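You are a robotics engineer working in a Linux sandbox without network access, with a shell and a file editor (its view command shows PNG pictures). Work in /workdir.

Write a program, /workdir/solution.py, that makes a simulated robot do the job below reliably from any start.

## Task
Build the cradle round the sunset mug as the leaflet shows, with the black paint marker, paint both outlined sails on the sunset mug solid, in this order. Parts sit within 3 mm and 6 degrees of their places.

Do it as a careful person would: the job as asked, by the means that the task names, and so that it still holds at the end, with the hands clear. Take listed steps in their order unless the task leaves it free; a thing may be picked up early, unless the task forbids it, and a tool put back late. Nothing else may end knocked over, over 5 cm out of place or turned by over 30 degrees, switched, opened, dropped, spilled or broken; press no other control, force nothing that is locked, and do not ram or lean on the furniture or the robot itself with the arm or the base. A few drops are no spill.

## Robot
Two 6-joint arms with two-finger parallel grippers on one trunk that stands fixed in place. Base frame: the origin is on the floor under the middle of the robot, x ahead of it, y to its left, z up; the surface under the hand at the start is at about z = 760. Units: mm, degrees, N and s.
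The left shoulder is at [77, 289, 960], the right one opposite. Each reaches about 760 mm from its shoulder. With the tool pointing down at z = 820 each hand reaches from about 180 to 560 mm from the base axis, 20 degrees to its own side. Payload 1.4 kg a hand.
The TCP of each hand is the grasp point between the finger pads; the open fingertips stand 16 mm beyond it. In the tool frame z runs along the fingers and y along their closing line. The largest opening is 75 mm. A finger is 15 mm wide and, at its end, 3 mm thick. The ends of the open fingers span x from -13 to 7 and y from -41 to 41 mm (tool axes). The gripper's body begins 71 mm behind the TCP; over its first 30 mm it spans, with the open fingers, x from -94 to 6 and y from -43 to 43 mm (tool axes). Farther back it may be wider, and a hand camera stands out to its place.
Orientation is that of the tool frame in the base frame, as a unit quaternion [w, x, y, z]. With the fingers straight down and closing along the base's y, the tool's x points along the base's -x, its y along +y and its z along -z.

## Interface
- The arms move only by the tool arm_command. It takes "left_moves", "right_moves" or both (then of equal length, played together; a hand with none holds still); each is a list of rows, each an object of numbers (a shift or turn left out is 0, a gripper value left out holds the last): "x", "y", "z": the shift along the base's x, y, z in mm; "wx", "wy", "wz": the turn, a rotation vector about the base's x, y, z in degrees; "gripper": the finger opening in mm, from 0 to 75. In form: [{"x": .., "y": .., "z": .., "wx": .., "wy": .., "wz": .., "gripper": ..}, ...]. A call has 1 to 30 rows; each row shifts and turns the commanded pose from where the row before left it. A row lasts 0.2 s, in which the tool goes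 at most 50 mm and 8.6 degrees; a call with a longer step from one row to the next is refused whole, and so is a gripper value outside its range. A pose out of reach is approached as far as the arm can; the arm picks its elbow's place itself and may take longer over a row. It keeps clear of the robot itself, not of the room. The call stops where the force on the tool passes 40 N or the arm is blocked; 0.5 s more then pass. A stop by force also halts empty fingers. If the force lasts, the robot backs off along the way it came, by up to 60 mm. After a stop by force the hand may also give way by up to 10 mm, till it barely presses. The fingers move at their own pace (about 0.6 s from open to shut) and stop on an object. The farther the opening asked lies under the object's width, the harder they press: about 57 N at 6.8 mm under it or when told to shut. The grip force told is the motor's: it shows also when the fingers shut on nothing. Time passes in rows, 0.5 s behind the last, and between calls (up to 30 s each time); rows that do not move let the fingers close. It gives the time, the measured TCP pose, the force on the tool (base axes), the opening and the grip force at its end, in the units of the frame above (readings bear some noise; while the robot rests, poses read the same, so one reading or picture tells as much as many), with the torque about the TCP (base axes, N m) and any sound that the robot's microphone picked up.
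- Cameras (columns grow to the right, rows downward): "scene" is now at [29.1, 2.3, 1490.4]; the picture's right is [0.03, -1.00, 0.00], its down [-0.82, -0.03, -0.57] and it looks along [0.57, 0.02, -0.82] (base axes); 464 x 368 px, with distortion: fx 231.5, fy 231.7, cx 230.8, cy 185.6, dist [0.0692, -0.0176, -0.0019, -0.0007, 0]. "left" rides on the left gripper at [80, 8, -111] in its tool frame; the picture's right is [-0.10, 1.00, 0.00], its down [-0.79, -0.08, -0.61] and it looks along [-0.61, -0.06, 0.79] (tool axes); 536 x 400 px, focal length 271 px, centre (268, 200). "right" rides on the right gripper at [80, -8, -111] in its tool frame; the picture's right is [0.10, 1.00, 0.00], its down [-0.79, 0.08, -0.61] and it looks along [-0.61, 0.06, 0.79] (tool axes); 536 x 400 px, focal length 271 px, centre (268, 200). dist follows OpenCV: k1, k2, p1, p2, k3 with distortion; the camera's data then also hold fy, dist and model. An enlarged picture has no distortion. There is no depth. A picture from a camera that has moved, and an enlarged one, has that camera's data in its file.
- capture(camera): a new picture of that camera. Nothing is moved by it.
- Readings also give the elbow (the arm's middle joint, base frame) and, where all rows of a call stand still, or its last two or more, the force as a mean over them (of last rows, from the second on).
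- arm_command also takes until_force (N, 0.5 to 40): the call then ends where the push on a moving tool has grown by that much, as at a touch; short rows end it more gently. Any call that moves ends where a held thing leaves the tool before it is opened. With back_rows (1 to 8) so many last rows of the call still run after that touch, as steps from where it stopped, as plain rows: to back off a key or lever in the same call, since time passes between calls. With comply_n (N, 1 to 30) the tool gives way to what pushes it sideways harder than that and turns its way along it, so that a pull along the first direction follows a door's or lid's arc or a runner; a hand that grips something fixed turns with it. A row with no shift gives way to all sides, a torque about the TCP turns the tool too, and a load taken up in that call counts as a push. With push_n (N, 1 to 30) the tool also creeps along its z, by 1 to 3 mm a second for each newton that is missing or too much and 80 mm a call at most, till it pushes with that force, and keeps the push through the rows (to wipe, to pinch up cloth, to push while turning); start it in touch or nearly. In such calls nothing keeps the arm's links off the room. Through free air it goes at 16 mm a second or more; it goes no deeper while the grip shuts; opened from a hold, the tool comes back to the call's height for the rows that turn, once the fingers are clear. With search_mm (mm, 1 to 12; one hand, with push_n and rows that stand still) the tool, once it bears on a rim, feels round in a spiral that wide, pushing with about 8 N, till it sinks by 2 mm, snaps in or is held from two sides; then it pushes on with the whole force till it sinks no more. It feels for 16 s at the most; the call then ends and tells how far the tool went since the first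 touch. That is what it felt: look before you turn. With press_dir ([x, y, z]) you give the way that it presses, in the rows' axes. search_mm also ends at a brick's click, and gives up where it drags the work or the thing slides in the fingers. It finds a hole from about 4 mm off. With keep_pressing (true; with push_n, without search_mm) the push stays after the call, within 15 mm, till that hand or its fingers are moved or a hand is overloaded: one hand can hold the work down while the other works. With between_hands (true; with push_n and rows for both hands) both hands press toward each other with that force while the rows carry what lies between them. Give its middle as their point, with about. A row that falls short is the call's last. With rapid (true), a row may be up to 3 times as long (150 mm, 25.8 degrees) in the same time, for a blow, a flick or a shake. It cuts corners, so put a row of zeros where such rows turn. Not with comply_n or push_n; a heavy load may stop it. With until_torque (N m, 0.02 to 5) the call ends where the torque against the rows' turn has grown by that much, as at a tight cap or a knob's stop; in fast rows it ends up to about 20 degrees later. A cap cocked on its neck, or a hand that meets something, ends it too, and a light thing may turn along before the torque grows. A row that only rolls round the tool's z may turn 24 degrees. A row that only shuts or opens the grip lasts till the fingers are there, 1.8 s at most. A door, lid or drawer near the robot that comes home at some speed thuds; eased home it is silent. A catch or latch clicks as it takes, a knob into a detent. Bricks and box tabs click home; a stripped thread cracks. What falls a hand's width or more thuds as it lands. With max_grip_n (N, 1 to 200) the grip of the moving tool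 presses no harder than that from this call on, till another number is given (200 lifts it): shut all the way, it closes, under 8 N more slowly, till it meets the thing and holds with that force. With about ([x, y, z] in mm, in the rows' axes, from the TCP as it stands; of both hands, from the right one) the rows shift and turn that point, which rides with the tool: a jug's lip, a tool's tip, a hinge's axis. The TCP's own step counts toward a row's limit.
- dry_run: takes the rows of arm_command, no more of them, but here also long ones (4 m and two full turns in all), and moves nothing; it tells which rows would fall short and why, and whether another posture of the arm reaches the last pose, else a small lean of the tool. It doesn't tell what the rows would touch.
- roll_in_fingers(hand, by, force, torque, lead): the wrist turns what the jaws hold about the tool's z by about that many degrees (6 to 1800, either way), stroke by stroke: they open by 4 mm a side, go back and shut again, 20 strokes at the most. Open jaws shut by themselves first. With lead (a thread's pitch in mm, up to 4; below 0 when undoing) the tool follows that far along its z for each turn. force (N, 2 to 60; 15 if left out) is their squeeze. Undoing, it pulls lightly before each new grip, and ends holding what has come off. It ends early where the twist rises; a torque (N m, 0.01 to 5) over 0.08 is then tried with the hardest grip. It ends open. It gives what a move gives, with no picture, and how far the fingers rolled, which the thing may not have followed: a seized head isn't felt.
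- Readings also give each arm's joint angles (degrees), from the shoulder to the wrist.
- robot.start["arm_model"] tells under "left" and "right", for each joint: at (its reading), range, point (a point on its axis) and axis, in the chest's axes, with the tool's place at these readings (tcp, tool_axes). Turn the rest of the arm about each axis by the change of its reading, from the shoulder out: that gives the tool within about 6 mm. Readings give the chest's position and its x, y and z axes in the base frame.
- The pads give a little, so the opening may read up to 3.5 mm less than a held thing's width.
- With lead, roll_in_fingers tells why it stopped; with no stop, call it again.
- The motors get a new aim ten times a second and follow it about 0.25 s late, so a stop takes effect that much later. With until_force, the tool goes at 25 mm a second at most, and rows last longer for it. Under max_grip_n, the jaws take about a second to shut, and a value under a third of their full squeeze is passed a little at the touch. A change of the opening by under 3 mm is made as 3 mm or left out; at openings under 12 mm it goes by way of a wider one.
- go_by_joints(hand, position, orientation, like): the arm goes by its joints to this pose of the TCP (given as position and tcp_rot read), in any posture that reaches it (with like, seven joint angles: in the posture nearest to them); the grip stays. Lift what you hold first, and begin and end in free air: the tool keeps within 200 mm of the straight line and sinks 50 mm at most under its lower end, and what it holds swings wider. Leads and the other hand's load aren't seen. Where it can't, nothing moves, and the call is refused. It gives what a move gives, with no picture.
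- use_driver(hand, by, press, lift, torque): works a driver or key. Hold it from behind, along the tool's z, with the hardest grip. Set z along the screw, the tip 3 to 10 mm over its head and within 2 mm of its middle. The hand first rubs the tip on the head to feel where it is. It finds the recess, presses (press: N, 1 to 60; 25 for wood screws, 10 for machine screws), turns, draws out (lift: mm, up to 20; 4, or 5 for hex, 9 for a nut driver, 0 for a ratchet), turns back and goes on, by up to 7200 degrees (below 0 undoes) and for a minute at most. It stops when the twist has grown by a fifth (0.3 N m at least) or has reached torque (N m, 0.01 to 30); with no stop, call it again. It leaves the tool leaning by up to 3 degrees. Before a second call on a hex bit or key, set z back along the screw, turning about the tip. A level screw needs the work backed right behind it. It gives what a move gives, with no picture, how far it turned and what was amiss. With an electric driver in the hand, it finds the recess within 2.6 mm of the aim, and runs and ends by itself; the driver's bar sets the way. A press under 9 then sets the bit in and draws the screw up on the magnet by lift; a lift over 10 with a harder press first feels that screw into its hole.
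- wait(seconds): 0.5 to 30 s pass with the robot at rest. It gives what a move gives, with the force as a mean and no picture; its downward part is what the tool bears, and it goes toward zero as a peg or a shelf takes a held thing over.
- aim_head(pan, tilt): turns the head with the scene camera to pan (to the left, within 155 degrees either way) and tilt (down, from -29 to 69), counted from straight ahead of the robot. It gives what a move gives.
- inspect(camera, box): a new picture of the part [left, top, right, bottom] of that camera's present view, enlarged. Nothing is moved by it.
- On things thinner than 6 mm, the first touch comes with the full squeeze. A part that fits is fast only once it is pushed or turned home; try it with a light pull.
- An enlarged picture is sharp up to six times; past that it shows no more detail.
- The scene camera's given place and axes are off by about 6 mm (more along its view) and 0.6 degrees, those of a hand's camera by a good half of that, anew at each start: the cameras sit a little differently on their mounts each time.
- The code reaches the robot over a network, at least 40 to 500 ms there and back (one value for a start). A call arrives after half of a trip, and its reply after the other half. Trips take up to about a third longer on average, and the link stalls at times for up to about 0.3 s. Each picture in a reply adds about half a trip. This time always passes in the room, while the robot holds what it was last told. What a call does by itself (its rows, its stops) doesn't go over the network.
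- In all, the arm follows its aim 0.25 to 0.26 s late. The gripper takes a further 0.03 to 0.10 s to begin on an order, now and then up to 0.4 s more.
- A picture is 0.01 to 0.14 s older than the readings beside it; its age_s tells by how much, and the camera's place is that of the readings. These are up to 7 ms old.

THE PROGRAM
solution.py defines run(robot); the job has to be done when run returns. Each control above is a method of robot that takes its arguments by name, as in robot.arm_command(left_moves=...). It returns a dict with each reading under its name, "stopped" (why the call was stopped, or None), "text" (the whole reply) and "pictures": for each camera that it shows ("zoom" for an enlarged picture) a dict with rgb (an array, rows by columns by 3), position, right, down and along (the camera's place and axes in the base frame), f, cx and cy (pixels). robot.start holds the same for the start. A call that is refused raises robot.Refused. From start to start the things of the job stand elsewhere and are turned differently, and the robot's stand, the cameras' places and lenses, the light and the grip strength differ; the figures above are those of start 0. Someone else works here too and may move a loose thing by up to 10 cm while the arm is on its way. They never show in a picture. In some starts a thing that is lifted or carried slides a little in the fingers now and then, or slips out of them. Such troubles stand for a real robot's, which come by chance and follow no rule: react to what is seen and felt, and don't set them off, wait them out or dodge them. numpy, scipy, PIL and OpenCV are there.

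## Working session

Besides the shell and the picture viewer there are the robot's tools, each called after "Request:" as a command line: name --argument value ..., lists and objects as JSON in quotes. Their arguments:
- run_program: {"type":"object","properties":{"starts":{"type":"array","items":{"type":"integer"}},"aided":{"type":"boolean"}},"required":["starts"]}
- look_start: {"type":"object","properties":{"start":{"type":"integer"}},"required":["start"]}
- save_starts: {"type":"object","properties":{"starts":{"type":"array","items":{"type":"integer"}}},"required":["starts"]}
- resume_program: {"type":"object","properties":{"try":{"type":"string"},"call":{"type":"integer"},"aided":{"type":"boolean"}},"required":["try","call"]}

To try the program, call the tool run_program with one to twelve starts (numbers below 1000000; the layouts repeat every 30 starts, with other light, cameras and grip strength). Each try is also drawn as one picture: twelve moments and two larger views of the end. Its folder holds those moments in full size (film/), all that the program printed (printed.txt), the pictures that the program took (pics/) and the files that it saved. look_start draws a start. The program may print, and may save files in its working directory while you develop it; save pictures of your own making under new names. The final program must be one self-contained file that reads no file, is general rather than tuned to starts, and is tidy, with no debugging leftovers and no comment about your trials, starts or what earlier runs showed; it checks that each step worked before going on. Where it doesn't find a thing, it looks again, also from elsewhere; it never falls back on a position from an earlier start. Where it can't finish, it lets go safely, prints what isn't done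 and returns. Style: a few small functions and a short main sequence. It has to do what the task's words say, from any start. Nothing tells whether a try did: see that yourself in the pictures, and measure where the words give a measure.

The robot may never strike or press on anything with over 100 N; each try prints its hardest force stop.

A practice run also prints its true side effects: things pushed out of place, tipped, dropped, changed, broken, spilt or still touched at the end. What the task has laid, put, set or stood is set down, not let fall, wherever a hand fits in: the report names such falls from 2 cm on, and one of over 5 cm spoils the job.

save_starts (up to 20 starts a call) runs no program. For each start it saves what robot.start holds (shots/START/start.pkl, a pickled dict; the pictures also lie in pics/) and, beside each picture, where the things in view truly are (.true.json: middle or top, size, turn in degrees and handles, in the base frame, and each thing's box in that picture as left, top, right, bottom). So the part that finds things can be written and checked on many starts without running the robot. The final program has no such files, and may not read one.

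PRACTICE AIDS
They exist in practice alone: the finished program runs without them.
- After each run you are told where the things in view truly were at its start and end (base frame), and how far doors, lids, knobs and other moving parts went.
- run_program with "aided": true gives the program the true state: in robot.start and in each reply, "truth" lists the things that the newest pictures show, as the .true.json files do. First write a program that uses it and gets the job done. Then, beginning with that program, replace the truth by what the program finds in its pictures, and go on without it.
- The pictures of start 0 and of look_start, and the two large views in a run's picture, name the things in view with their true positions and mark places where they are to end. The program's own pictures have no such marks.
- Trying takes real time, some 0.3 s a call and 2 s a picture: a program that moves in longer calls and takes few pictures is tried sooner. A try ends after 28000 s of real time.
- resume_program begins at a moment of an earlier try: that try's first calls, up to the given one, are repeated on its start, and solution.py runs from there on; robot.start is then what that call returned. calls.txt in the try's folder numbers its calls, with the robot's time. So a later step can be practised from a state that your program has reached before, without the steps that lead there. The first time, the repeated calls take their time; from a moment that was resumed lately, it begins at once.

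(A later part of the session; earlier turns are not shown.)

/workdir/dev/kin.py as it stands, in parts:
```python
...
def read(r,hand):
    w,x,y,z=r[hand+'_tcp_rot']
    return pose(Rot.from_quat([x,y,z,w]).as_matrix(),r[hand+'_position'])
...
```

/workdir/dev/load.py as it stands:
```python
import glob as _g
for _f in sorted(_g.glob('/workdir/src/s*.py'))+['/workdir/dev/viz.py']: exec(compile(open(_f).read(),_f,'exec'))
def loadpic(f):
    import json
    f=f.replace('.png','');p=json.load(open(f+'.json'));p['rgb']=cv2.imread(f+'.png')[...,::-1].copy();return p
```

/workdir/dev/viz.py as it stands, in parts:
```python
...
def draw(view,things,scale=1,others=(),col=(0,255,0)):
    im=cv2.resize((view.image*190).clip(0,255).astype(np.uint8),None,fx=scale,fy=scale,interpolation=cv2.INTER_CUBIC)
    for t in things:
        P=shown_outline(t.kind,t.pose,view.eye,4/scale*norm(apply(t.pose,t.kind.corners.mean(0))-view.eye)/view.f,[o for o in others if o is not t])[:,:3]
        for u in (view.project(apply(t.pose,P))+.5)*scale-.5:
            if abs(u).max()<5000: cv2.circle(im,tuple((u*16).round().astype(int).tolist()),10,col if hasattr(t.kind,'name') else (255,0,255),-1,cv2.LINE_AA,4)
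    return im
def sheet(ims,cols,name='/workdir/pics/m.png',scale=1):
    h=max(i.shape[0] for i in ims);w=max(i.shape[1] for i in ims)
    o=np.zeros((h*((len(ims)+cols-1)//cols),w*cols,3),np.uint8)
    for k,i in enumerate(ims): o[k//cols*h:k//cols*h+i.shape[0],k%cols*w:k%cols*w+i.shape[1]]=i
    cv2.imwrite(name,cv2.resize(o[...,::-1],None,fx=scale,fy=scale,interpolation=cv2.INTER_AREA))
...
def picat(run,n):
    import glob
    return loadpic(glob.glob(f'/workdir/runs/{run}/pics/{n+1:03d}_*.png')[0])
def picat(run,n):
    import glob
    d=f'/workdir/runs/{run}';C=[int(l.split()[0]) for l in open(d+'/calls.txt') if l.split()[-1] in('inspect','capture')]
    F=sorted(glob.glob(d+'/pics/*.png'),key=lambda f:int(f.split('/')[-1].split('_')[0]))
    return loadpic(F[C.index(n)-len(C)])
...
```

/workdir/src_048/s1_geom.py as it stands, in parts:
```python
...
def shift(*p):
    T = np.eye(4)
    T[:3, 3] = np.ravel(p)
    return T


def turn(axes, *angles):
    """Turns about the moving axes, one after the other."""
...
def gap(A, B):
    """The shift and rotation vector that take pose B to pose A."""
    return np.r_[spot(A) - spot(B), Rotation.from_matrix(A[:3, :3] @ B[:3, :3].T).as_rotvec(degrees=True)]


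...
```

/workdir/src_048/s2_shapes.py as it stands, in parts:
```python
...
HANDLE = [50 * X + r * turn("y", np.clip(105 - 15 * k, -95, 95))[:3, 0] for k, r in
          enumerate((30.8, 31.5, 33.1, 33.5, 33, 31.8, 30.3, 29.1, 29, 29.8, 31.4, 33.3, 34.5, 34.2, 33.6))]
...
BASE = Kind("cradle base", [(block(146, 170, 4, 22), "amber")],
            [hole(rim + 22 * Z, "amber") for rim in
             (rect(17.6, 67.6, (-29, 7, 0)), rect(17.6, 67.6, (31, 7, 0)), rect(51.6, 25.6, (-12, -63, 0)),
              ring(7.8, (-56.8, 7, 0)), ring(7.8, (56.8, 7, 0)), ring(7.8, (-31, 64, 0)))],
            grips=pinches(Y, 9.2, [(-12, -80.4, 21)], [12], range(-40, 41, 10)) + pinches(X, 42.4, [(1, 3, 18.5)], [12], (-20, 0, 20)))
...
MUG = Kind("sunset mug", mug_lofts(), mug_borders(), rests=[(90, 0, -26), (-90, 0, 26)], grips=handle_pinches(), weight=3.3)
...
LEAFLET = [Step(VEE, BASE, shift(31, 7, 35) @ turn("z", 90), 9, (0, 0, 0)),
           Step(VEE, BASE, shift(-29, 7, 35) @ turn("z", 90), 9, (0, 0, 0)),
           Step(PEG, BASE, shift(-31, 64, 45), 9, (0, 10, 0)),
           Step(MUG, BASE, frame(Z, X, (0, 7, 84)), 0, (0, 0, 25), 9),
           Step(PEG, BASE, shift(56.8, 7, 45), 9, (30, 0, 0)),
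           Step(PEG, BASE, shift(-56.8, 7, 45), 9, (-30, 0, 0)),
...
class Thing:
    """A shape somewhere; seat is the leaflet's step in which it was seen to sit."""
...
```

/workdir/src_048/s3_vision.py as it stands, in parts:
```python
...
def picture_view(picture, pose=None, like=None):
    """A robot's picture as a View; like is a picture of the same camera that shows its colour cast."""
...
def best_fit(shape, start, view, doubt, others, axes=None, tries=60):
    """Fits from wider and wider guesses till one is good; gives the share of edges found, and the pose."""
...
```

View /workdir/pics/m.png

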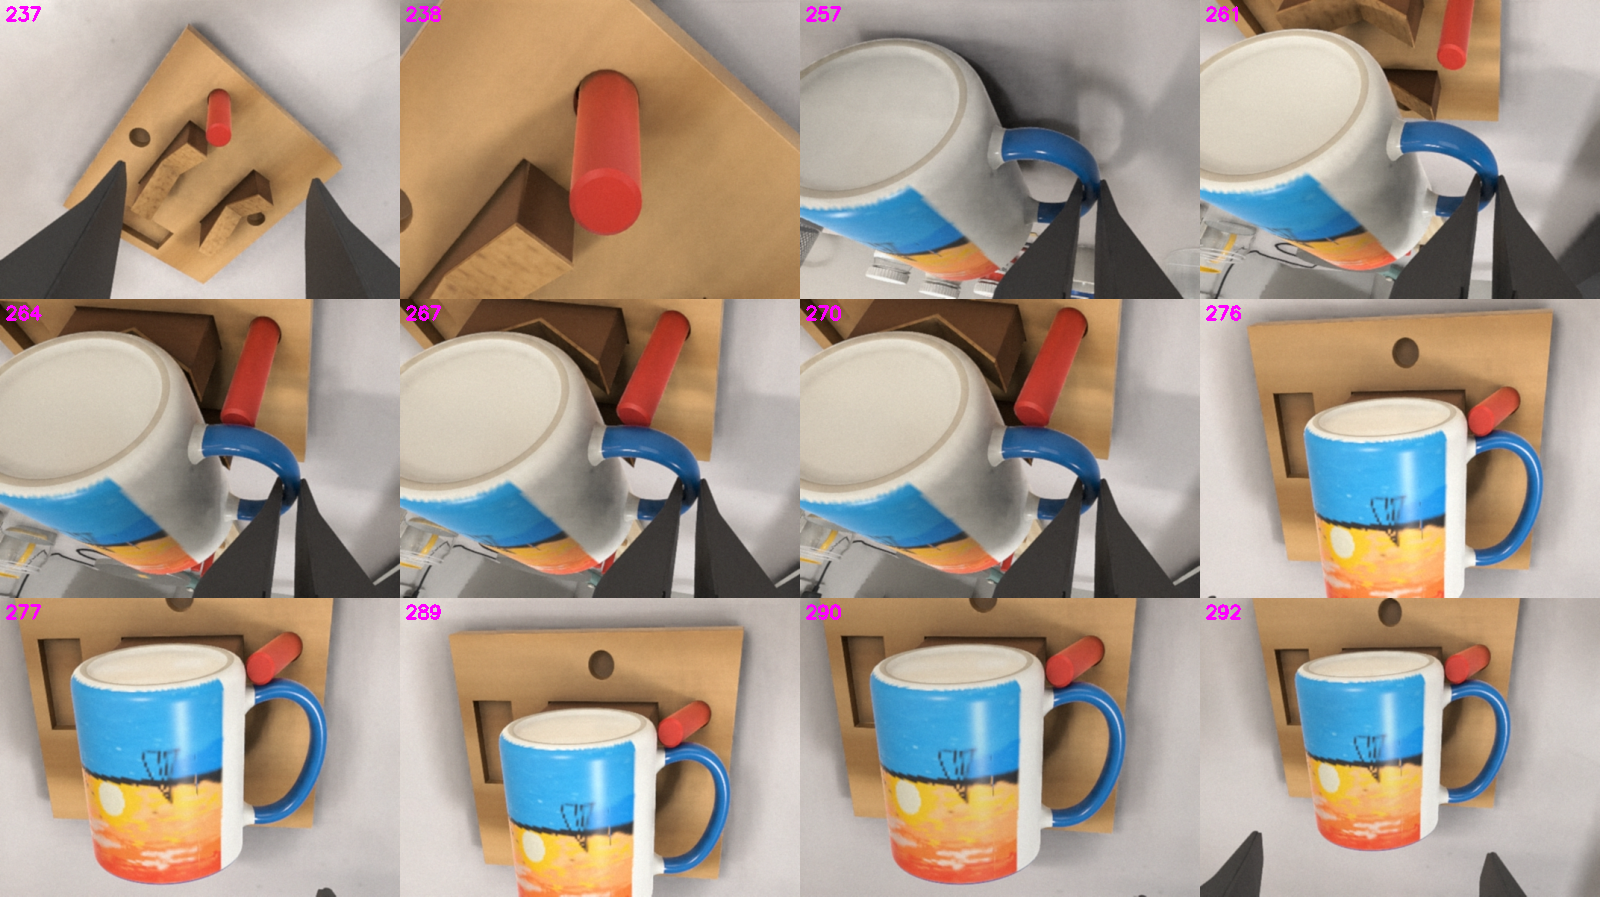

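```bash
cd /workdir; for d in runs/04[4-8]_start*; do [ -f $d/log.txt ] || continue; echo -n "$(basename $d): "; awk '/PICK/{m=($0~/mug/)} m&&/insert|sits/{print}' $d/log.txt | sed -E 's/.*(insert [0-9]+ off|sits) *(\[[^]]*\]).*/\1\2/; s/insert [0-9]+ off/i/; s/ +/ /g' | head -4 | tr '\n' ' '; echo; done | cut -c1-230; sed -n 135,168p src/s2_shapes.py
```

```text
044_start60: i[3.1 -0.2 2. -0.1 -0.6 -0.1] sits[0.4 0.1 1.2 -0.1 0.3 -0.3] sits[0.3 0.3 1.1 0.2 0. -0.1] 
044_start64: i[3.7 3.3 2.4 0.5 -0.9 -0.2] i[3.6 -1.2 3.6 0.4 -1.3 0. ] i[0.9 0.4 3.5 0.3 -1.4 -0.1] sits[-0.3 -0.1 1.2 -0.2 0.2 0.2] 
044_start65: i[-0.1 1.5 0.8 0.2 -0.2 -0.1] i[1.3 0.7 0.9 0. -0.5 0.1] i[0.4 -0.8 0.9 0.1 -0.4 -0. ] sits[0.2 -0.7 1.2 0.1 0.4 -0.1] 
044_start67: i[1.9 2.6 2.3 0.6 -0.3 -0.1] i[-0.4 0.7 1.8 0.6 0.5 0.3] sits[0.1 -0.2 1.4 0.1 0.6 0.3] sits[0.2 -0.1 1.3 -0. 0.6 0.4] 
044_start70: i[4. 1.6 3.3 0.5 -1.3 -0.2] i[3.8 -0.2 3.6 0.3 -1.2 0. ] sits[0.5 -2.6 1.4 0.2 0.8 0.1] sits[0.6 -2.4 1.2 0.5 0.4 0. ] 
044_start80: i[-0.3 3. 0.8 0.4 -0.3 -0.3] i[-0.3 0.6 0.9 0.4 -0.3 0.1] sits[-0.8 1.3 1.4 -0. 0.3 0.5] sits[-0.7 1.3 1.5 -0.1 0.4 0.5] 
044_start81: i[1.9 0.7 1.4 0.2 -0.4 -0. ] i[2.4 -0.9 1.8 0.1 -0.7 -0.1] i[2.1 -0.1 1.8 -0.2 -0.8 -0.1] sits[0.1 0.7 1.1 0.4 0.4 0.1] 
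044_start86: i[2.9 0.4 1.6 -0.2 -0.5 -0. ] sits[0.8 0.9 1.4 -0.1 0.4 -0.1] sits[0.7 1. 1.3 -0.1 0.3 -0.1] 
045_start111: i[3.4 -0.4 2.4 -0.3 -0.8 -0.1] sits[0.5 0.6 1.1 0. 0.7 -0.3] sits[0.4 0.6 0.9 0.1 0.6 -0.2] 
045_start116: i[1.4 -0.5 1.3 -0. -0.5 -0.1] i[1.4 -0.1 1.2 0.1 -0.3 0. ] sits[0.4 -0. 1.1 -0.1 0.1 -0. ] sits[0.3 0. 1.1 -0.1 -0. 0.1] 
045_start62: i[4.5 1.1 3.8 0.4 -1.1 -0.1] i[2.6 0.1 3.9 0.4 -1.3 -0.2] sits[0.1 -1.3 1.1 0.3 0.2 -0.1] sits[0. -1.4 1.1 0.7 0.2 -0.1] 
045_start66: i[2.1 5.2 1.3 -0.1 -0.5 0.5] i[0.3 0.8 0.8 0.2 -0. -0.2] i[1.5 -0.8 2. 0.5 -1. -0.3] sits[0.5 0.1 1.2 -0.1 0.1 0. ] 
045_start68: i[1.7 2.5 1.6 0.2 -0.4 0. ] i[2.6 -0.3 2.2 -0.1 -1. -0.3] sits[0.4 0.4 1.1 0.5 0.3 -0. ] sits[-0.4 1.6 1.6 -0.3 0.6 0.2] 
045_start71: i[1.5 -1.4 2.3 0.3 -0.3 -0.3] i[2.7 2.7 1.5 0. -0.9 -0.3] i[1.8 -0.3 1.8 0. -1.1 0.1] sits[0.1 0.6 1.2 0.1 0.2 0. ] 
045_start72: 
045_start74: i[4.7 1.8 3.4 0.4 -1.1 0.1] i[3.2 0.1 3.8 0.3 -1.4 0. ] sits[-0. -1.2 1.1 0.4 0.3 -0.1] sits[-0.1 -0.9 1. 0.7 0.1 -0.1] 
046_start103: i[0.6 2.1 1. 0.1 -0.4 0.3] i[1.5 0.9 1.5 0.3 -0.6 0. ] i[1.2 -0.8 1.7 0.2 -0.8 0. ] sits[0.1 -0.2 1. 0.5 0.1 -0.1] 
046_start109: i[2.4 1.4 1.7 0.1 -0.9 -0.2] i[2.9 0. 1.9 -0.2 -1. -0.3] sits[0.2 0.9 0.9 0.3 -0.2 -0.1] sits[0.3 0.8 1.1 -0. -0. -0.1] 
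046_start72: i[6.4 0.6 4.4 -0.1 -1.5 -0.3] i[4.3 -0.7 4.3 -0.5 -1.8 0.1] sits[-0.3 -2.5 1.1 1. -0. 0.2] sits[-0.4 -2.2 0.9 0.8 -0.1 0.1] 
046_start75: i[1.7 1.2 2.2 0.3 -0.2 -0.1] i[2.3 -0.2 2.5 0. -0.7 -0.1] sits[0.5 -1.9 1.3 0.1 1.1 -0.1] sits[0.9 -1.6 1.1 0.5 0.6 -0.2] 
046_start77: i[3.2 0.9 2.5 -0.8 -1.6 -0.3] i[1.4 -0.9 2.1 -1.4 -1.8 -0.6] i[0.7 0.1 1.9 -2.1 -1.8 0.1] sits[0.3 1.3 1. 0.4 0.6 -0.4] 
046_start78: i[-0.1 2.2 0.6 0.3 -0.2 -0.4] i[-0.4 0.7 0.6 0.3 -0.3 0.1] sits[-0.6 1.6 1. 0.4 -0.1 0.1] sits[-0.4 1.9 0.9 0.3 -0. 0. ] 
046_start82: i[2.1 1.7 1.4 0.1 -0.5 -0.1] i[1.9 -0.6 1.6 -0. -0.8 -0.2] sits[1.2 -0.8 0.9 0.7 -0.1 -0.5] sits[0.4 -0.1 1.1 0.4 0. -0.2] 
046_start84: i[2.5 2.3 1.3 0.3 -0.6 0. ] i[1.6 0.1 1.3 0.2 -0.2 0.1] sits[0.6 0.7 1.2 0. 0.4 -0.1] sits[0.5 0.6 1.1 0.1 0.3 0.3] 
046_start85: i[3.1 1.2 2. -0.4 -1. 0.1] i[2.5 -0. 2.4 -0.5 -1.4 -0.4] sits[0.2 0.2 1.3 -0.1 1. -0.1] sits[0.5 0.6 1.1 0.2 0.4 0.1] 
046_start87: 
046_start88: i[3.1 1.1 2. 0. -1.3 0.3] i[-0.1 0.4 0.6 0.1 -0.2 -0.1] sits[0.2 1. 0.9 0.5 -0.3 0.3] sits[0.1 1.3 1. 0.4 -0.3 0.2] 
046_start93: i[3.5 2.6 2.8 0.5 -1.1 -0.1] i[2.7 -0.1 3. 0.3 -1.2 -0.1] sits[0.2 -0.5 1.5 0.2 0.7 0.1] sits[0.2 -1.1 1.2 0.7 0.1 -0.3] 
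047_start93: 
048_start103: i[2.6 2.9 2.1 0.5 -0.8 -0.1] i[1.8 0.8 1.3 0. -0.5 -0. ] i[1.7 -1.3 1.8 0.4 -0.9 -0.2] i[0.7 -0.3 1.6 0.3 -0.9 0. ] 
048_start123: i[2.8 2.2 2.4 0.4 -0.4 -0.1] i[3.1 -0.4 2.8 0.1 -0.7 -0.1] sits[0.6 -1. 1.1 0.6 0.2 -0.1] sits[0.6 -0.9 1. 0.5 0.2 -0.2] 
048_start75: i[2.1 1.6 2.3 0.4 -0.4 -0. ] i[3. 0.3 3.2 0.4 -0.8 0. ] sits[0.1 -1.1 1.3 0.2 0.8 -0.3] sits[-0.1 -0.9 1.1 0.5 0.4 -0.3] 
048_start77: i[3.3 2.6 2.4 0.1 -1. 0.1] i[3.9 -0.4 3. -0.4 -1.6 -0.1] sits[0.2 1.2 1.2 0.2 0.1 0.1] sits[0. 1.2 1.3 0.1 0.1 0.2] 
048_start84: i[2.7 2.1 1.7 0.4 -0.8 0.1] i[1.8 0. 1.7 0. -0.4 -0.3] sits[0.5 0.7 1.3 -0.1 0.3 -0.3] sits[1.2 0.5 1. 0. 0.2 0. ] 
048_start85: i[3.4 0.5 2.2 -0.3 -0.6 -0. ] i[1.9 0.7 2.5 0. -1. 0.1] i[1. 0.3 2.2 0.1 -1.1 -0. ] sits[-0. -0.3 1.3 0.2 0.4 -0.7] 
048_start87: i[2.4 2.1 1.7 0.4 -0.7 -0.2] i[2.1 0. 1.5 0.2 -0.7 -0.1] sits[-0.2 0.6 0.8 -0.1 0. -0. ] sits[-0. 0.4 1.1 0.1 -0.1 -0. ] 
048_start92: i[2.6 1.7 2.4 0. -0.9 0. ] i[2.8 0.1 2.8 0.1 -1. -0.3] sits[0. -0.6 1.2 -0.1 -0. -0.1] sits[0.1 -0.5 1.1 0.4 -0.2 -0.1] 
        super().__init__(lofts, borders)
        self.name, self.twins, self.weight = name, np.array(twins), weight
        self.rests = [turn("xyz", *angles) for angles in rests]
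        self.grips = Grip(*(np.array([g[k] for g in grips]) for k in range(4)))
        self.points = self.skin(6 + self.radius / 10)

    def steady(self, poses):
        """Whether it can stay in these poses without leaning on anything."""
        return (poses[..., 2, :3] @ np.vstack([rest[2, :3] @ self.twins[:, :3, :3] for rest in self.rests]).T).max(-1) > .99


def mug_lofts():
    foot = [(34.7 + 6.3 * np.sin(a), -41.2 - 6.3 * np.cos(a)) for a in np.radians([0, 30, 60, 90])]
    body = lathe(foot + [(41, -5), (41, 30), (41, 45.7), (40.4, 47.1), (39, 47.7)], 48)
    handle = [at + ring(1, 0, 12)[:, :2] @ (3.8 * unit(at - 50 * X), 6.6 * Y) for at in HANDLE]
    return [(body, ["white"] * 3 + ["blue", "sunset", "red", "blue", "blue"]), (handle, "blue")]


def mug_borders():
    """The foot ring, the lip, and the print's lower end, horizon and side."""
    out, around = (np.array([turn("z", a)[:3, 0] for a in np.linspace(end, 360 - end, 40)]) for end in (50, 0))
    return [border(35.8 * around - 47.5 * Z, -Z, "pale"), border(32.2 * around[::-1] - 47.5 * Z, -Z, "pale"),
            border(41 * around[::-1] + 45.7 * Z, around[::-1], "blue"),
            border(39 * out[::-1] - 45.7 * Z, unit(out[::-1] - Z), "blue"), border(41 * out[:22] - 7.8 * Z, out[:22], "blue"),
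            border(41 * out[0] + np.outer((-41, 45.7), Z), out[0], "blue sunset red amber")]


def handle_pinches():
    """Upright fingers get deepest on the sloping handle; it turns into line with them as it is lifted."""
    def rolled(tool, k, roll):
        return shift(HANDLE[k]) @ turn("z", roll) @ shift(-HANDLE[k]) @ tool
    return [Grip(rolled(g.pick, k, roll), rolled(g.hold, k, -3) @ shift(-3 * Z), 9, shallow + 3 * (7 - k) ** 2 + (a / 22) ** 4)
            for k, (roll, shallow), a in product((4, 5, 6, 7), ((0, 20), (13, 2), (21, 0)), range(-49, 50, 7))
            for g in pinches(np.cross(Y, HANDLE[k + 1] - HANDLE[k - 1]), 9, [HANDLE[k]], [10.5], [a])]
```

```bash
cd /workdir; cat src/s4_arm.py; cat src/s6_plan.py
```

```text
# ---------------------------------------------------------------- arms

LINKS = [((0, 0, 0), "z", 0), ((20, 0, 0), "y", 0), ((0, 0, 264), "y", -90), ((245, 0, 60), "y", 0),
         ((74, 0, 0), "z", 0), ((0, 0, 0), "x", 0)]
JOINT_LOW, JOINT_HIGH = np.array([(-110, -80, 30, -82, -68, -113), (110, 110, 168, 84, 68, 113)])
GIVE = np.degrees(1 / np.array([80e3, 80e3, 80e3, 10e3, 10e3, 10e3]))  # degrees per N mm
BACKLASH = np.array([.17, 0, 0, 0, 0, 0])
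RUN_UP = np.array([.9, .7, .7, .7, 1.5, 1.5])
FINGER_POINTS, WRIST_POINTS = Shape([(FINGER, "black")]).skin(11), WRIST.skin(24)
Leg = namedtuple("Leg", "joints pace push", defaults=(25, np.zeros(3)))


def fingertips(opening):
    return np.array(list(product((-5.5, 6.5), (-opening / 2, opening / 2), [16])))


def hand_points(opening):
    finger = FINGER_POINTS + (0, opening / 2, 0)
    return np.vstack([finger, finger * (1, -1, 1), WRIST_POINTS])


def pointing(point, bearing, tilt=0, roll=0):
    """The tool at point, turned from straight down by tilt toward bearing."""
    return shift(point) @ turn("zyzy", bearing, -tilt, roll, 180)


def kalman(doubt, H, noise, surprise):
    """The change of a state that a surprising measurement calls for; shrinks its covariance in place."""
    gain = doubt @ H.T @ inv(H @ doubt @ H.T + np.diag(np.square(noise)))
    doubt -= gain @ H @ doubt
    return gain @ surprise


def solve_joints(T, mount):
    x, y, z = (T[..., :3, k] for k in range(3))
    wrist = spot(T) - 166.3 * z - 44 * x - mount
    out = unit(wrist * (1, 1, 0))
    across = np.cross(Z, out)
    pitch = np.arctan2(-z[..., 2], (z * out).sum(-1))
    r, h = (wrist * out).sum(-1) - 20 - 74 * np.cos(pitch), wrist[..., 2] + 74 * np.sin(pitch)
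    upper, lower, span = 264, np.hypot(245, 60), np.hypot(r, h)
    bend = np.arccos(np.clip((span ** 2 - upper ** 2 - lower ** 2) / (2 * upper * lower), -1, 1))
    shoulder = np.arctan2(r, h) - np.arctan2(lower * np.sin(bend), upper + lower * np.cos(bend))
    elbow = bend + np.arctan2(60, 245)
    return np.degrees(np.stack([np.arctan2(out[..., 1], out[..., 0]), shoulder, elbow, pitch - shoulder - elbow + np.pi / 2,
                                np.arcsin((z * across).sum(-1).clip(-1, 1)),
                                np.arctan2((x * across).sum(-1), (y * across).sum(-1))], -1))


class Arm:
    """One soft arm. It learns how far its shoulder and joints are from their readings (offset, zero)."""

    def __init__(self, robot, side):
        self.robot, self.side = robot, side
        self.shoulder = np.array([60, 300 * SIDE[side], 960])
        self.offset = self.calibrated_offset = np.zeros(3)
        self.zero, self.held, self.picked_at, self.misses = np.zeros(6), None, None, []
        self.doubt = np.diag(np.square([8, 8, 4, .5, .6, .8, 2.5, 2.5, 2.5]))
        self.note(robot.start)
        self.friction, self.lean = np.array([.37, .55, .5, .35, .4, .4]), np.zeros(6)
        self.aim, self.drift = self.reading, np.zeros(6)
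        self.unsure = np.diag(np.square([5, 5, 5, .6, .6, .6, .1, .2, .2, .15, .15, .15]))
        self.lens = robot.start["pictures"][side]
        self.camera = inv(self.reading) @ picture_view(self.lens).pose
        tips, _ = fit(fingers(self.opening + .5, FINGER[3:]), np.eye(4), picture_view(self.lens, self.camera), 6, (3, 3, 3, .1, .1, .1))
        self.camera = inv(tips) @ self.camera

    def note(self, reply):
        self.reading = shift(reply[self.side + "_position"])
        self.reading[:3, :3] = Rotation.from_quat(np.roll(reply[self.side + "_tcp_rot"], -1)).as_matrix()
        self.opening, self.squeeze = reply[self.side + "_gripper_width"], reply[self.side + "_grip_force"]

    @property
    def pose(self):
        return self.pose_at(solve_joints(self.reading, self.shoulder) - BACKLASH * self.lean)

    def bearing(self, point):
        return np.degrees(np.arctan2(*(point - self.shoulder)[1::-1]))

    def joints(self, poses):
        return solve_joints(poses, self.shoulder + self.offset) - self.zero

    def chain(self, joints):
        """The reading at these joint angles, and each joint's place and axis."""
        T, places, axes = shift(self.shoulder), [], []
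        for (link, axis, zero), angle in zip(LINKS, joints):
            T = T @ shift(link) @ turn(axis, angle + zero)
            places.append(spot(T))
            axes.append(T[:3, "xyz".index(axis)])
        return T @ shift(166.3, 0, -44) @ turn("y", 90), np.array(places), np.array(axes)

    def pose_at(self, joints):
        return shift(self.offset) @ self.chain(joints + self.zero)[0]

    def jacobian(self, joints, point):
        _, places, axes = self.chain(joints)
        return np.c_[np.radians(np.cross(axes, point - places)), axes].T

    def calibrate(self, seen, known):
        """Updates offset and zero so that what the hand's camera has seen lies where it is known to be."""
        riding = inv(self.pose) @ seen
        H = np.c_[np.eye(6, 3), self.jacobian(self.joints(self.pose), spot(seen))]
        self.doubt += np.diag(np.square([1.5, 1.5, .8] + [.03] * 3 + [.1] * 3))
        self.zero = self.zero + kalman(self.doubt, H, [.1] * 3 + [.25] * 3, gap(known, seen))[3:]
        self.offset = self.calibrated_offset = self.offset + spot(known) - spot(self.pose @ riding)

    def strain(self, poses):
        """How awkward the poses are; infinite out of reach."""
        q = self.joints(poses)
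        spare = np.minimum(q - JOINT_LOW, JOINT_HIGH - q)
        return np.where(spare.min(-1) > 0, np.exp(-spare.clip(0) / 8).sum(-1) + 3 * (1 + poses[..., 2, 2]), np.inf)

    def distrust(self, poses):
        """A cost for poses like those in which the fingers have missed before."""
        return sum(3 * (norm(spot(poses - T), axis=-1) < 20) * ((poses * T)[..., :3, :3].sum((-1, -2)) > 2.9) for T in self.misses)

    def steps(self, a, b, pace):
        apart = gap(self.chain(a)[0], self.chain(b)[0])
        return int(max(norm(apart[:3]), 6 * norm(apart[3:]), 6 * abs(a - b).max()) / pace) + 2

    def rows_to(self, aim, **gripper):
        """Rows that take the command to aim. They are rounded as the robot rounds them, so that no error builds up."""
        step = gap(aim, self.aim)
        count = int(max(norm(step[:3]) / 49, norm(step[3:]) / 8.5)) + 1
        row = np.r_[np.round(step[:3] / count, 1), np.round(step[3:] / count, 2)]
        self.aim = nudge(self.aim, count * row)
        return [dict(zip(("x", "y", "z", "wx", "wy", "wz"), row.tolist()), **gripper)] * count

    def send(self, rows):
        for k in range(0, len(rows), 30):
            reply = self.robot.arm_command(**{self.side + "_moves": rows[k:k + 30]})
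            self.note(reply)
            if reply["stopped"] or "short by" in reply["text"]:
                self.aim, self.drift = self.reading, np.zeros(6)
                raise Setback(f"the {self.side} arm {reply['stopped'] or 'fell short'}")

    def command_for(self, joints, push, laden):
        """The pose to ask for so that the arm gets to these joints against friction, its load and a push."""
        T, places, axes = self.chain(joints)
        torque = np.cross(spot(T) - places, push)
        if self.held and laden:
            torque += np.cross(spot(T @ self.held.pose) - places, self.held.kind.weight * Z)
        aim = nudge(self.chain(joints + self.lean * self.friction + GIVE * (torque * axes).sum(1))[0], self.drift)
        return self.chain(solve_joints(aim, self.shoulder).clip(JOINT_LOW - 2, JOINT_HIGH + 2))[0]

    def follow(self, *legs, laden=True, **gripper):
        at, push, rows = self.joints(self.pose), np.zeros(3), []
        for leg in legs:
            start, more = at, []
            for share in np.sin(np.linspace(0, np.pi / 2, self.steps(start, leg.joints, leg.pace) + 1)[1:]) ** 2:
                last, at = at, start + share * (leg.joints - start)
                self.lean = np.clip(self.lean + (at - last) / .1, -1, 1)
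                more += self.rows_to(self.command_for(at, push + min(1, 3 * share) * (leg.push - push), laden), **gripper)
            if len(rows) + len(more) > 30:
                self.send(rows)
                rows = []
            rows, push = rows + more, leg.push
        self.send(rows)

    def learn(self, wanted):
        """Updates drift and friction from where a move through free air came to rest."""
        H = np.c_[inv(self.jacobian(wanted, spot(self.reading))), np.diag(self.lean)]
        self.unsure += np.diag(np.square([.4, .4, .4, .04, .04, .04] + [.03] * 6))
        change = kalman(self.unsure, H, [.08, .15, .2, .2, .15, .2], (wanted - self.joints(self.pose)).clip(-2, 2))
        self.drift, self.friction = self.drift + change[:6], (self.friction + change[6:]).clip(0, 1.5)

    def go(self, *poses, pace=8, **gripper):
        self.follow(*(Leg(self.joints(T), pace) for T in poses), **gripper)

    def press(self, pose, push):
        """Changes the command straight to one that pushes so at this pose."""
        self.send(self.rows_to(self.command_for(self.joints(pose), push, True)))

    def run_up(self, hover, goal):
        """Legs to goal by way of hover on which no joint turns back, so that friction acts alike each time."""
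        a, b = self.joints(hover), self.joints(goal)
        return [Leg(a - RUN_UP * np.where(b - a < -.25, -1, 1) * np.where(abs(b - a) < .25, (1, 1, 1, 1, -1, 1), 1), 8), Leg(a, 6), Leg(b, 3)]

    def grip(self, opening):
        self.send([{"gripper": float(opening)}, {"x": 0}])

    def hiders(self):
        """What the hand itself puts into its camera's view."""
        return [Thing(fingers(self.opening), self.pose), Thing(PALM, self.pose)]

    def look(self, points, margin):
        """A picture of these points with a margin round them, enlarged as far as that allows."""
        camera = self.pose @ self.camera
        picture = enlarge(self.robot, self.side, self.lens, apply(inv(camera), points), margin)
        return picture_view(picture, camera, self.lens)


# ---------------------------------------------------------------- planning

Plan = namedtuple("Plan", "cost arm thing grip put final")
HOVER, SET_DOWN_COST = 14, 3
MARKER_PLACE, SPARE_PLACES = (330, -510), [(310, 0), (330, 300)]
WORK_REACH = 330
BASE_MARKS = np.vstack([rect(146, 170, 22 * Z), ring(80, 22 * Z, 4)])


def room(poses, points, obstacles, enough=30):
    """For each pose, how far each of its points is from the nearest obstacle."""
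    placed = (points @ poses[:, :3, :3].transpose(0, 2, 1) + spot(poses)[:, None]).reshape(-1, 3)
    free = np.full(len(placed), float(enough))
    low, high = placed.min(0) - enough, placed.max(0) + enough
    for other in obstacles:
        if (other.corners.max(0) > low).all() and (other.corners.min(0) < high).all():
            free = np.minimum(free, other.kind.distance(apply(inv(other.pose), placed), enough))
    return free.reshape(len(poses), -1)


def heights(poses, points):
    return poses[:, 2, :3] @ points.T + poses[:, 2, 3:] - TABLE


def tool_costs(arm, poses, openings, obstacles, thin=1):
    """Strain plus a cost for being cramped; infinite where the hand would hit something."""
    costs, openings = arm.strain(poses).ravel(), np.broadcast_to(openings, poses.shape[:-2]).ravel()
    flat = poses.reshape(-1, 4, 4)
    for opening in np.unique(openings):
        points = np.vstack([hand_points(min(opening, 75)), fingertips(opening - 12)])
        play = np.minimum(.03 * norm(points - (0, 0, 16), axis=1), 6)
        index = np.flatnonzero((costs < 4) & (openings == opening))
        for part in np.array_split(index, 1 + len(index) // 1500):
            free = (heights(flat[part], points) - play + np.where(points[:, 2] > 0, 8, 2)).min(1)
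            free[heights(flat[part], fingertips(0)).min(1) < -2.5] = -1
            if (free > 0).any():
                around = (room(flat[part[free > 0]], points[::thin], obstacles, 20) - play[::thin]).min(1)
                free[free > 0] = np.minimum(free[free > 0] + 3, around)
            costs[part] += np.where(free > 0, 2.5 * np.exp(-free.clip(0) / 3), np.inf)
    return np.where(arm.strain(flat) < 4, costs, np.inf).reshape(poses.shape[:-2])


def grip_costs(arms, kind, tools, obstacles, way_out=35 * Z, thin=1):
    """For each row of tool poses, one for each grip of a kind: their costs with the first arm, then with the next."""
    return np.hstack([tool_costs(arm, tools, kind.grips.width + 12, obstacles, thin) + kind.grips.cost / 2 +
                      arm.strain(shift(way_out) @ tools) / 9 + arm.distrust(tools) for arm in arms])


def blindness(cameras, mark, things):
    """For each pose of a hand's camera, whether it fails to see the mark."""
    q = np.einsum("nij,ni->nj", cameras[:, :3, :3], mark - spot(cameras))
    blind = (abs(q[:, :2]) > q[:, 2:] * (.95, .7)).any(1)
    for thing in things:
        blind |= thing.kind.hides(apply(inv(thing.pose), mark), apply(inv(thing.pose), spot(cameras)), 0)
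    return blind


def seat_costs(arms, bench, thing, step):
    """The cost of seating a thing with each hold, and the pose it would then get. Only the last arm seats."""
    kind, base = thing.kind, bench.the(BASE)
    places = bench.the(step.host).pose @ step.place @ kind.twins
    tools = places[:, None] @ kind.grips.hold
    costs = grip_costs(arms[-1:], kind, tools, bench.obstacles(thing), base.pose[:3, :3] @ step.away + (step.depth + HOVER + 10) * Z)
    possible, others = np.isfinite(costs), bench.but(thing, base)
    cameras = tools[possible] @ arms[-1].camera
    costs[possible] += blindness(cameras, spot(places[0]), others)
    for mark in apply(base.pose, BASE_MARKS):
        costs[possible] += .25 * blindness(cameras, mark, others + [Thing(kind, places[0])])
    costs = np.pad(costs, ((0, 0), (costs.shape[1], 0)), constant_values=np.inf)
    return 2 * costs.min(0), places[costs.argmin(0)]


def free_spot(bench, thing, liked):
    """A clear place on the table near the liked one."""
    spots = np.array([shift(x, y, TABLE + 5) for x in range(270, 520, 20) for y in range(-540, 460, 20)])
    free = room(spots, np.zeros((1, 3)), bench.obstacles(thing), 70 + thing.kind.radius)[:, 0]
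    return spot(spots[np.argmax(free - .3 * norm(spot(spots)[:, :2] - liked, axis=1))]) - 5 * Z


def resting_poses(bench, thing):
    """Poses in which a thing can be set down; the flat pad also tilted as it is."""
    kind = thing.kind
    places = [free_spot(bench, thing, liked) for liked in ([MARKER_PLACE] if kind is MARKER else SPARE_PLACES)]
    rests = kind.rests + [moved_to(thing.pose, 0)] * (kind is PAD and not kind.steady(thing.pose))
    return np.array([shift(place - apply(rest, kind.corners)[:, 2].min() * Z) @ yaw @ rest
                     for place, rest, yaw in product(places, rests, yaws(120 if kind is PEG else 30))])


def plan_move(arms, bench, thing, final_costs, places, first=None, change_cost=0, by_table=True, direct=True):
    """The first pick and put of the cheapest way to get a thing into a hold with a finite final cost."""
    kind, grips, obstacles = thing.kind, thing.kind.grips, bench.obstacles(thing)
    picks = grip_costs(arms, kind, (thing.pose @ kind.twins)[:, None] @ grips.pick, obstacles)
    picks += np.repeat([0 if arm is first else change_cost for arm in arms], len(grips.pick))
    onward, final = final_costs, np.full(len(final_costs), direct)
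    if by_table and not (direct and (picks + final_costs).min() < SET_DOWN_COST + final_costs.min() + 1):
        rests = resting_poses(bench, thing)[:, None] @ kind.twins
        puts, repicks = (np.array([grip_costs(arms, kind, poses[:, None] @ tools, obstacles, thin=4) for poses in rests])
                         for tools in (grips.hold, grips.pick))
        for _ in range(4):
            by_rest = puts.min(1) + SET_DOWN_COST + (repicks.min(1) + onward).min(1, keepdims=True)
            onward = np.minimum(final_costs, by_rest.min(0))
        final &= final_costs <= onward
        onward, rest = np.where(final, final_costs, by_rest.min(0)), by_rest.argmin(0)
        places = np.where(final[:, None, None], places, rests[rest, puts.argmin(1)[rest, range(len(rest))]])
    twin, hold = np.unravel_index((picks + onward).argmin(), picks.shape)
    hand, k = divmod(hold, len(grips.pick))
    grip = Grip(kind.twins[twin] @ grips.pick[k], kind.twins[twin] @ grips.hold[k], grips.width[k], grips.cost[k])
    return Plan(picks[twin, hold] + onward[hold], arms[hand], thing, grip, places[hold] @ inv(kind.twins[twin]), final[hold])


def raised(arm, joints, height):
    """Joint angles that put the tool higher: straight up where the arm can, else by its shoulder."""
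    higher = shift(height * Z) @ arm.pose_at(joints)
    if np.isfinite(arm.strain(higher)):
        return arm.joints(higher)
    return joints - (0, np.degrees(height / norm(spot(higher) - arm.shoulder)), 0, 0, 0, 0)


def spare_room(arm, route, points, obstacles):
    """By how much a route keeps more than a safe distance; near its ends it need not beat them."""
    poses = np.array([arm.pose_at(q) for a, b in zip(route, route[1:]) for q in np.linspace(a, b, arm.steps(a, b, 14))])
    free = np.minimum(room(poses, points, obstacles, 20), heights(poses, points)).min(1)
    wanted = [free[end] - 1 + .12 * norm(spot(poses) - spot(poses[end]), axis=1) - 2 for end in (0, -1)]
    return (free - np.minimum(14, np.minimum(*wanted))).min()


def travel(arm, bench, goal, least_room=-6, **gripper):
    """Goes to a pose on the lowest route that is clear of everything."""
    start, end = arm.joints(arm.pose), arm.joints(goal)
    points = hand_points(max(arm.opening, gripper.get("gripper", 0)))
    if arm.held:
        points = np.vstack([points, apply(arm.held.pose, arm.held.kind.points)])
    best = (least_room, None)
    for up, down in sorted(product((0, 25, 55, 90, 130, 170), repeat=2), key=lambda lifts: sum(lifts) + max(lifts)):
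        route = [start] + [raised(arm, q, lift) for q, lift in ((start, up), (end, down)) if lift] + [end]
        best = max(best, (spare_room(arm, route, points, bench.obstacles()), route), key=lambda b: b[0])
        if best[0] > 0:
            break
    if best[1] is None:
        raise Setback(f"no clear way for the {arm.side} hand")
    arm.follow(*(Leg(q, 18 if arm.held else 28) for q in best[1][1:]), **gripper)
    arm.learn(end)


def work_place(arm, bearing):
    """A pose of the base in which the arm reaches all seats: the mug will lie across its reach."""
    return shift(*arm.shoulder[:2], TABLE) @ turn("z", bearing) @ shift(WORK_REACH * X) @ turn("z", 90)


def drag_route(arm, bench, tool, turning):
    """Poses through which the base turns into a clear work place, or the end of one stroke toward it."""
    base, obstacles = bench.the(BASE), bench.obstacles(bench.the(BASE))
    points = np.vstack([BASE.points, apply(tool, hand_points(10)[::4])])
    bearings = np.arange(-20, 21, 2)
    ends = np.array([work_place(arm, b) for b in bearings])
    end = ends[np.argmax(room(ends, points, obstacles, 60).min(1) - abs(bearings))]
    end, best = end if turning else moved_to(base.pose, spot(end) + 30 * X), (0, None)
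    for aside in range(-60, 61, 15):
        via = shift(aside * Y) @ between(base.pose, end, 2)[0]
        poses = np.array(between(base.pose, via, 14) + between(via, end, 14))
        if np.isfinite(arm.strain(poses @ tool)).all():
            free = room(poses, points, obstacles, 45).min(1)
            stroke = poses[abs(norm(spot(poses) - spot(base.pose), axis=1) - 70).argmin()]
            best = max(best, (free.min() + free.mean() / 3 - abs(aside) / 20, [via, end] if turning else [stroke]), key=lambda b: b[0])
    if best[1] is None:
        raise Setback("no clear way for the cradle base")
    return best[1]
```

```bash
cd /workdir; grep -n "HANDLE =" -A3 src/s2_shapes.py; grep -n "^Step" -A2 src/s2_shapes.py; sed -n '/^def fit/,$p' src/s3_vision.py; grep -n "^def picture_view" -A16 src/s3_vision.py
```

```text
5:HANDLE = [50 * X + r * turn("y", np.clip(105 - 15 * k, -95, 95))[:3, 0] for k, r in
6-          enumerate((30.8, 31.5, 33.1, 33.5, 33, 31.8, 30.3, 29.1, 29, 29.8, 31.4, 33.3, 34.5, 34.2, 33.6))]
7-
8-
210:Step = namedtuple("Step", "kind host place depth away play", defaults=[4.5])
211-LEAFLET = [Step(VEE, BASE, shift(31, 7, 35) @ turn("z", 90), 9, (0, 0, 0)),
212-           Step(VEE, BASE, shift(-29, 7, 35) @ turn("z", 90), 9, (0, 0, 0)),
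def fit(shape, start, view, slack, doubt, others=(), axes=None, guess=np.zeros(6)):
    """Moves a shape onto the picture's edges from up to slack away, beginning guess times its doubt off.

    Returns the pose, and for each point of the outline whether an edge lies there."""
    steps = likely_steps(start, doubt, shift(spot(start)) if axes is None else axes)
    T, prior = nudge(start, steps @ guess), inv(steps @ steps.T)
    pixel = norm(spot(T) - view.eye) / view.f
    for reach in (np.geomspace(slack, shape.slop, 4) / pixel).clip(3).round():
        outline = shown_outline(shape, T, view.eye, 4 * pixel, others)
        points, runs, groups = np.hsplit(outline[view.inside(view.project(apply(T, outline[:, :3])))], (3, 6))
        if len(points) < 12:
            return start, np.zeros(1, bool)
        uv = view.project(apply(T, points))
        normal = unit(view.project(apply(T, points + .1 * runs)) - uv)[:, ::-1] * (1, -1)
        offset, strength = edges_across(view, uv, normal, reach, shape.edge_paints, groups[:, 0])
        for spread in reach * np.array([.6, .45, .3, .25]):
            seen = apply(T, points)
            q = apply(inv(view.pose), seen)
            miss = offset - ((view.project(seen) - uv) * normal).sum(1)[:, None]
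            vote = strength * np.exp(-.5 * (miss / spread) ** 2)
            votes = vote.sum(1)
            J = np.c_[normal, -(normal * q[:, :2]).sum(1) / q[:, 2]] * (view.f / q[:, 2:]) @ view.pose[:3, :3].T
            J = np.c_[J, np.radians(np.cross(seen - spot(T), J))]
            JW = J.T * votes / (votes + .15) / spread ** 2 * min(1, 80 / len(points))
            T = nudge(T, np.linalg.solve(JW @ J + prior, JW @ ((vote * miss).sum(1) / (votes + 1e-9)) - prior @ gap(T, start)))
    return T, votes > .1


def best_fit(shape, start, view, doubt, others, axes=None, tries=60):
    """Fits from wider and wider guesses till one is good; gives the share of edges found, and the pose."""
    best = (0, start)
    for k, guess in enumerate(np.random.default_rng(0).normal(size=(tries, 6)) * np.linspace(0, 3, tries)[:, None] ** .5):
        pose, hits = fit(shape, start, view, 2 + max(doubt[:3]) * (1 + k % 3), doubt, others, axes, guess)
        best = max(best, (hits.mean() - .004 * norm(gap(pose, start)), pose), key=lambda b: b[0])
        if best[0] > .88 - k / 200:
            break
    return best


def match_paints(kind, turns, view, near, slack, others, detail=1):
    """For each turn of a kind: how well its paints fit the picture within slack of near, and on which ray."""
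    pixel, size = kind.radius / 22 / detail, 58 * detail
    play = int(slack / pixel) + 1
    small = view.toward(near, pixel, size + 2 * play)
    masks = {p: (.4 * small.paint(p) + .6 * small.faded(p), small.cover(others, p).astype(np.float32)) for p in kind.paints}
    own = np.dstack([mask * (1 - .5 * taken) for mask, taken in masks.values()])
    stray = sum(mask * (1 - taken) for p, (mask, taken) in masks.items() if p != "white")
    scores, rays = [], []
    for T in turns:
        T, labels = moved_to(T, near), np.zeros((size, size), np.uint8)
        placed = [(apply(T, s.corners), kind.paints.index(s.paint) + 1) for s in kind.solids]
        for corners, label in sorted(placed, key=lambda s: -norm(s[0].mean(0) - view.eye)):
            fill(labels, small.project(corners) - play, label)
        body = (labels > 0).astype(np.float32)
        layers = (labels[..., None] == 1 + np.arange(len(kind.paints))).astype(np.float32)
        around = cv2.matchTemplate(stray, cv2.dilate(body, disc(4 * detail)) - body, cv2.TM_CCORR)
        _, score, _, at = cv2.minMaxLoc(cv2.matchTemplate(own, layers, cv2.TM_CCORR) / (body.sum() + around))
        scores.append(score)
        rays.append(small.ray(small.centre + at - play))
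    return np.array(scores), unit(np.array(rays))


def best_distinct(kind, turns, scores, count):
    """Indices of the best scoring turns of a kind, no two of them alike."""
    scores, chosen = scores.copy(), []
    while len(chosen) < count and scores.max() > 0:
        chosen.append(scores.argmax())
        scores[np.einsum("aij,bij->ab", turns[:, :3, :3], (turns[chosen[-1]] @ kind.twins)[:, :3, :3]).max(1) > 2.8] = 0
    return chosen


84:def picture_view(picture, pose=None, like=None):
85-    """A robot's picture as a View; like is a picture of the same camera that shows its colour cast."""
86-    if pose is None:
87-        ahead = unit(np.array(picture["along"]))
88-        pose = frame(unit(np.cross(ahead, picture["right"])), ahead, picture["position"])
89-    white = table_colour((like or picture)["rgb"], 240)
90-    rgb = picture["rgb"] * (white[1] / white)
91-    return View(rgb / max(table_colour(rgb)[1], np.percentile(rgb[..., 0], 70)), pose, picture["f"], (picture["cx"], picture["cy"]))
92-
93-
94-def enlarge(robot, camera, lens, points, margin):
95-    """A new picture of the part of a camera's view that holds these points, given in its own frame."""
96-    size = np.array(lens["rgb"].shape[1::-1])
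97-    low, high = ((points[:, :2] + m) / points[:, 2:].clip(20) * lens["f"] + (lens["cx"], lens["cy"]) for m in (-margin, margin))
98-    low, high = low.min(0).clip(0, size - 40), high.max(0).clip(40, size)
99-    if (high - low > .9 * size[0]).any():
100-        return robot.capture(camera=camera)["pictures"][camera]
```

```bash
cd /workdir/dev; cat > t71.py <<'E'
exec(open('load.py').read())
print(np.array(HANDLE)[:,[0,2]].round(1).tolist())
run='049_start131'
B=shift(405,-279,760)@turn('z',92); place=LEAFLET[3].place
ims=[]
for nb,nm,up in ((260,261,40),(263,264,2),(266,267,2),(269,270,2),(276,277,0)):
    v=picture_view(picat(run,nb)); M=shift(up*Z)@B@place
    others=[Thing(MUG,M)]+[Thing(s.kind,B@s.place) for s in LEAFLET[:3]]
    s,b=best_fit(BASE,B,v,(9,9,5,3,3,3),others,tries=80)
    others=[Thing(MUG,shift(up*Z)@b@place)]+[Thing(s.kind,b@s.place) for s in LEAFLET[:3]]
    s,b=best_fit(BASE,b,v,(3,3,2,1,1,1),others,tries=30)
    ims.append(draw(v,[Thing(BASE,b)],1,others))
    v=picture_view(picat(run,nm))
    s2,m=best_fit(MUG,others[0].pose,v,(5,5,4,3,9,3),others[1:],tries=80)
    ims.append(draw(v,[Thing(MUG,m),others[3]]))
    print(nb,round(s,2),round(s2,2),gap(inv(b)@m,place))
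sheet(ims,4,scale=.7)
E
python t71.py
```

```text
[[47.3, -30.7], [50.0, -31.5], [58.6, -32.0], [66.8, -29.0], [73.3, -23.3], [77.5, -15.9], [79.3, -7.8], [79.1, 0.0], [78.0, 7.5], [75.8, 14.9], [72.2, 22.2], [66.6, 28.8], [58.9, 33.3], [50.0, 34.2], [47.1, 33.5]]
260 0.97 0.76 [-3.31 -2.79 39.89  3.83  0.3   0.25]
263 0.68 0.73 [ 0.45 -3.58  3.79  0.52 -1.56 -0.22]
266 0.82 0.72 [ 0.34 -8.04  8.71 -0.01 -2.99 -0.46]
269 0.6 0.71 [-1.3  -8.4  10.04  1.36  0.67 -0.95]
276 0.82 0.69 [  7.24   0.32   1.7  -15.3   -0.15  -0.03]
```

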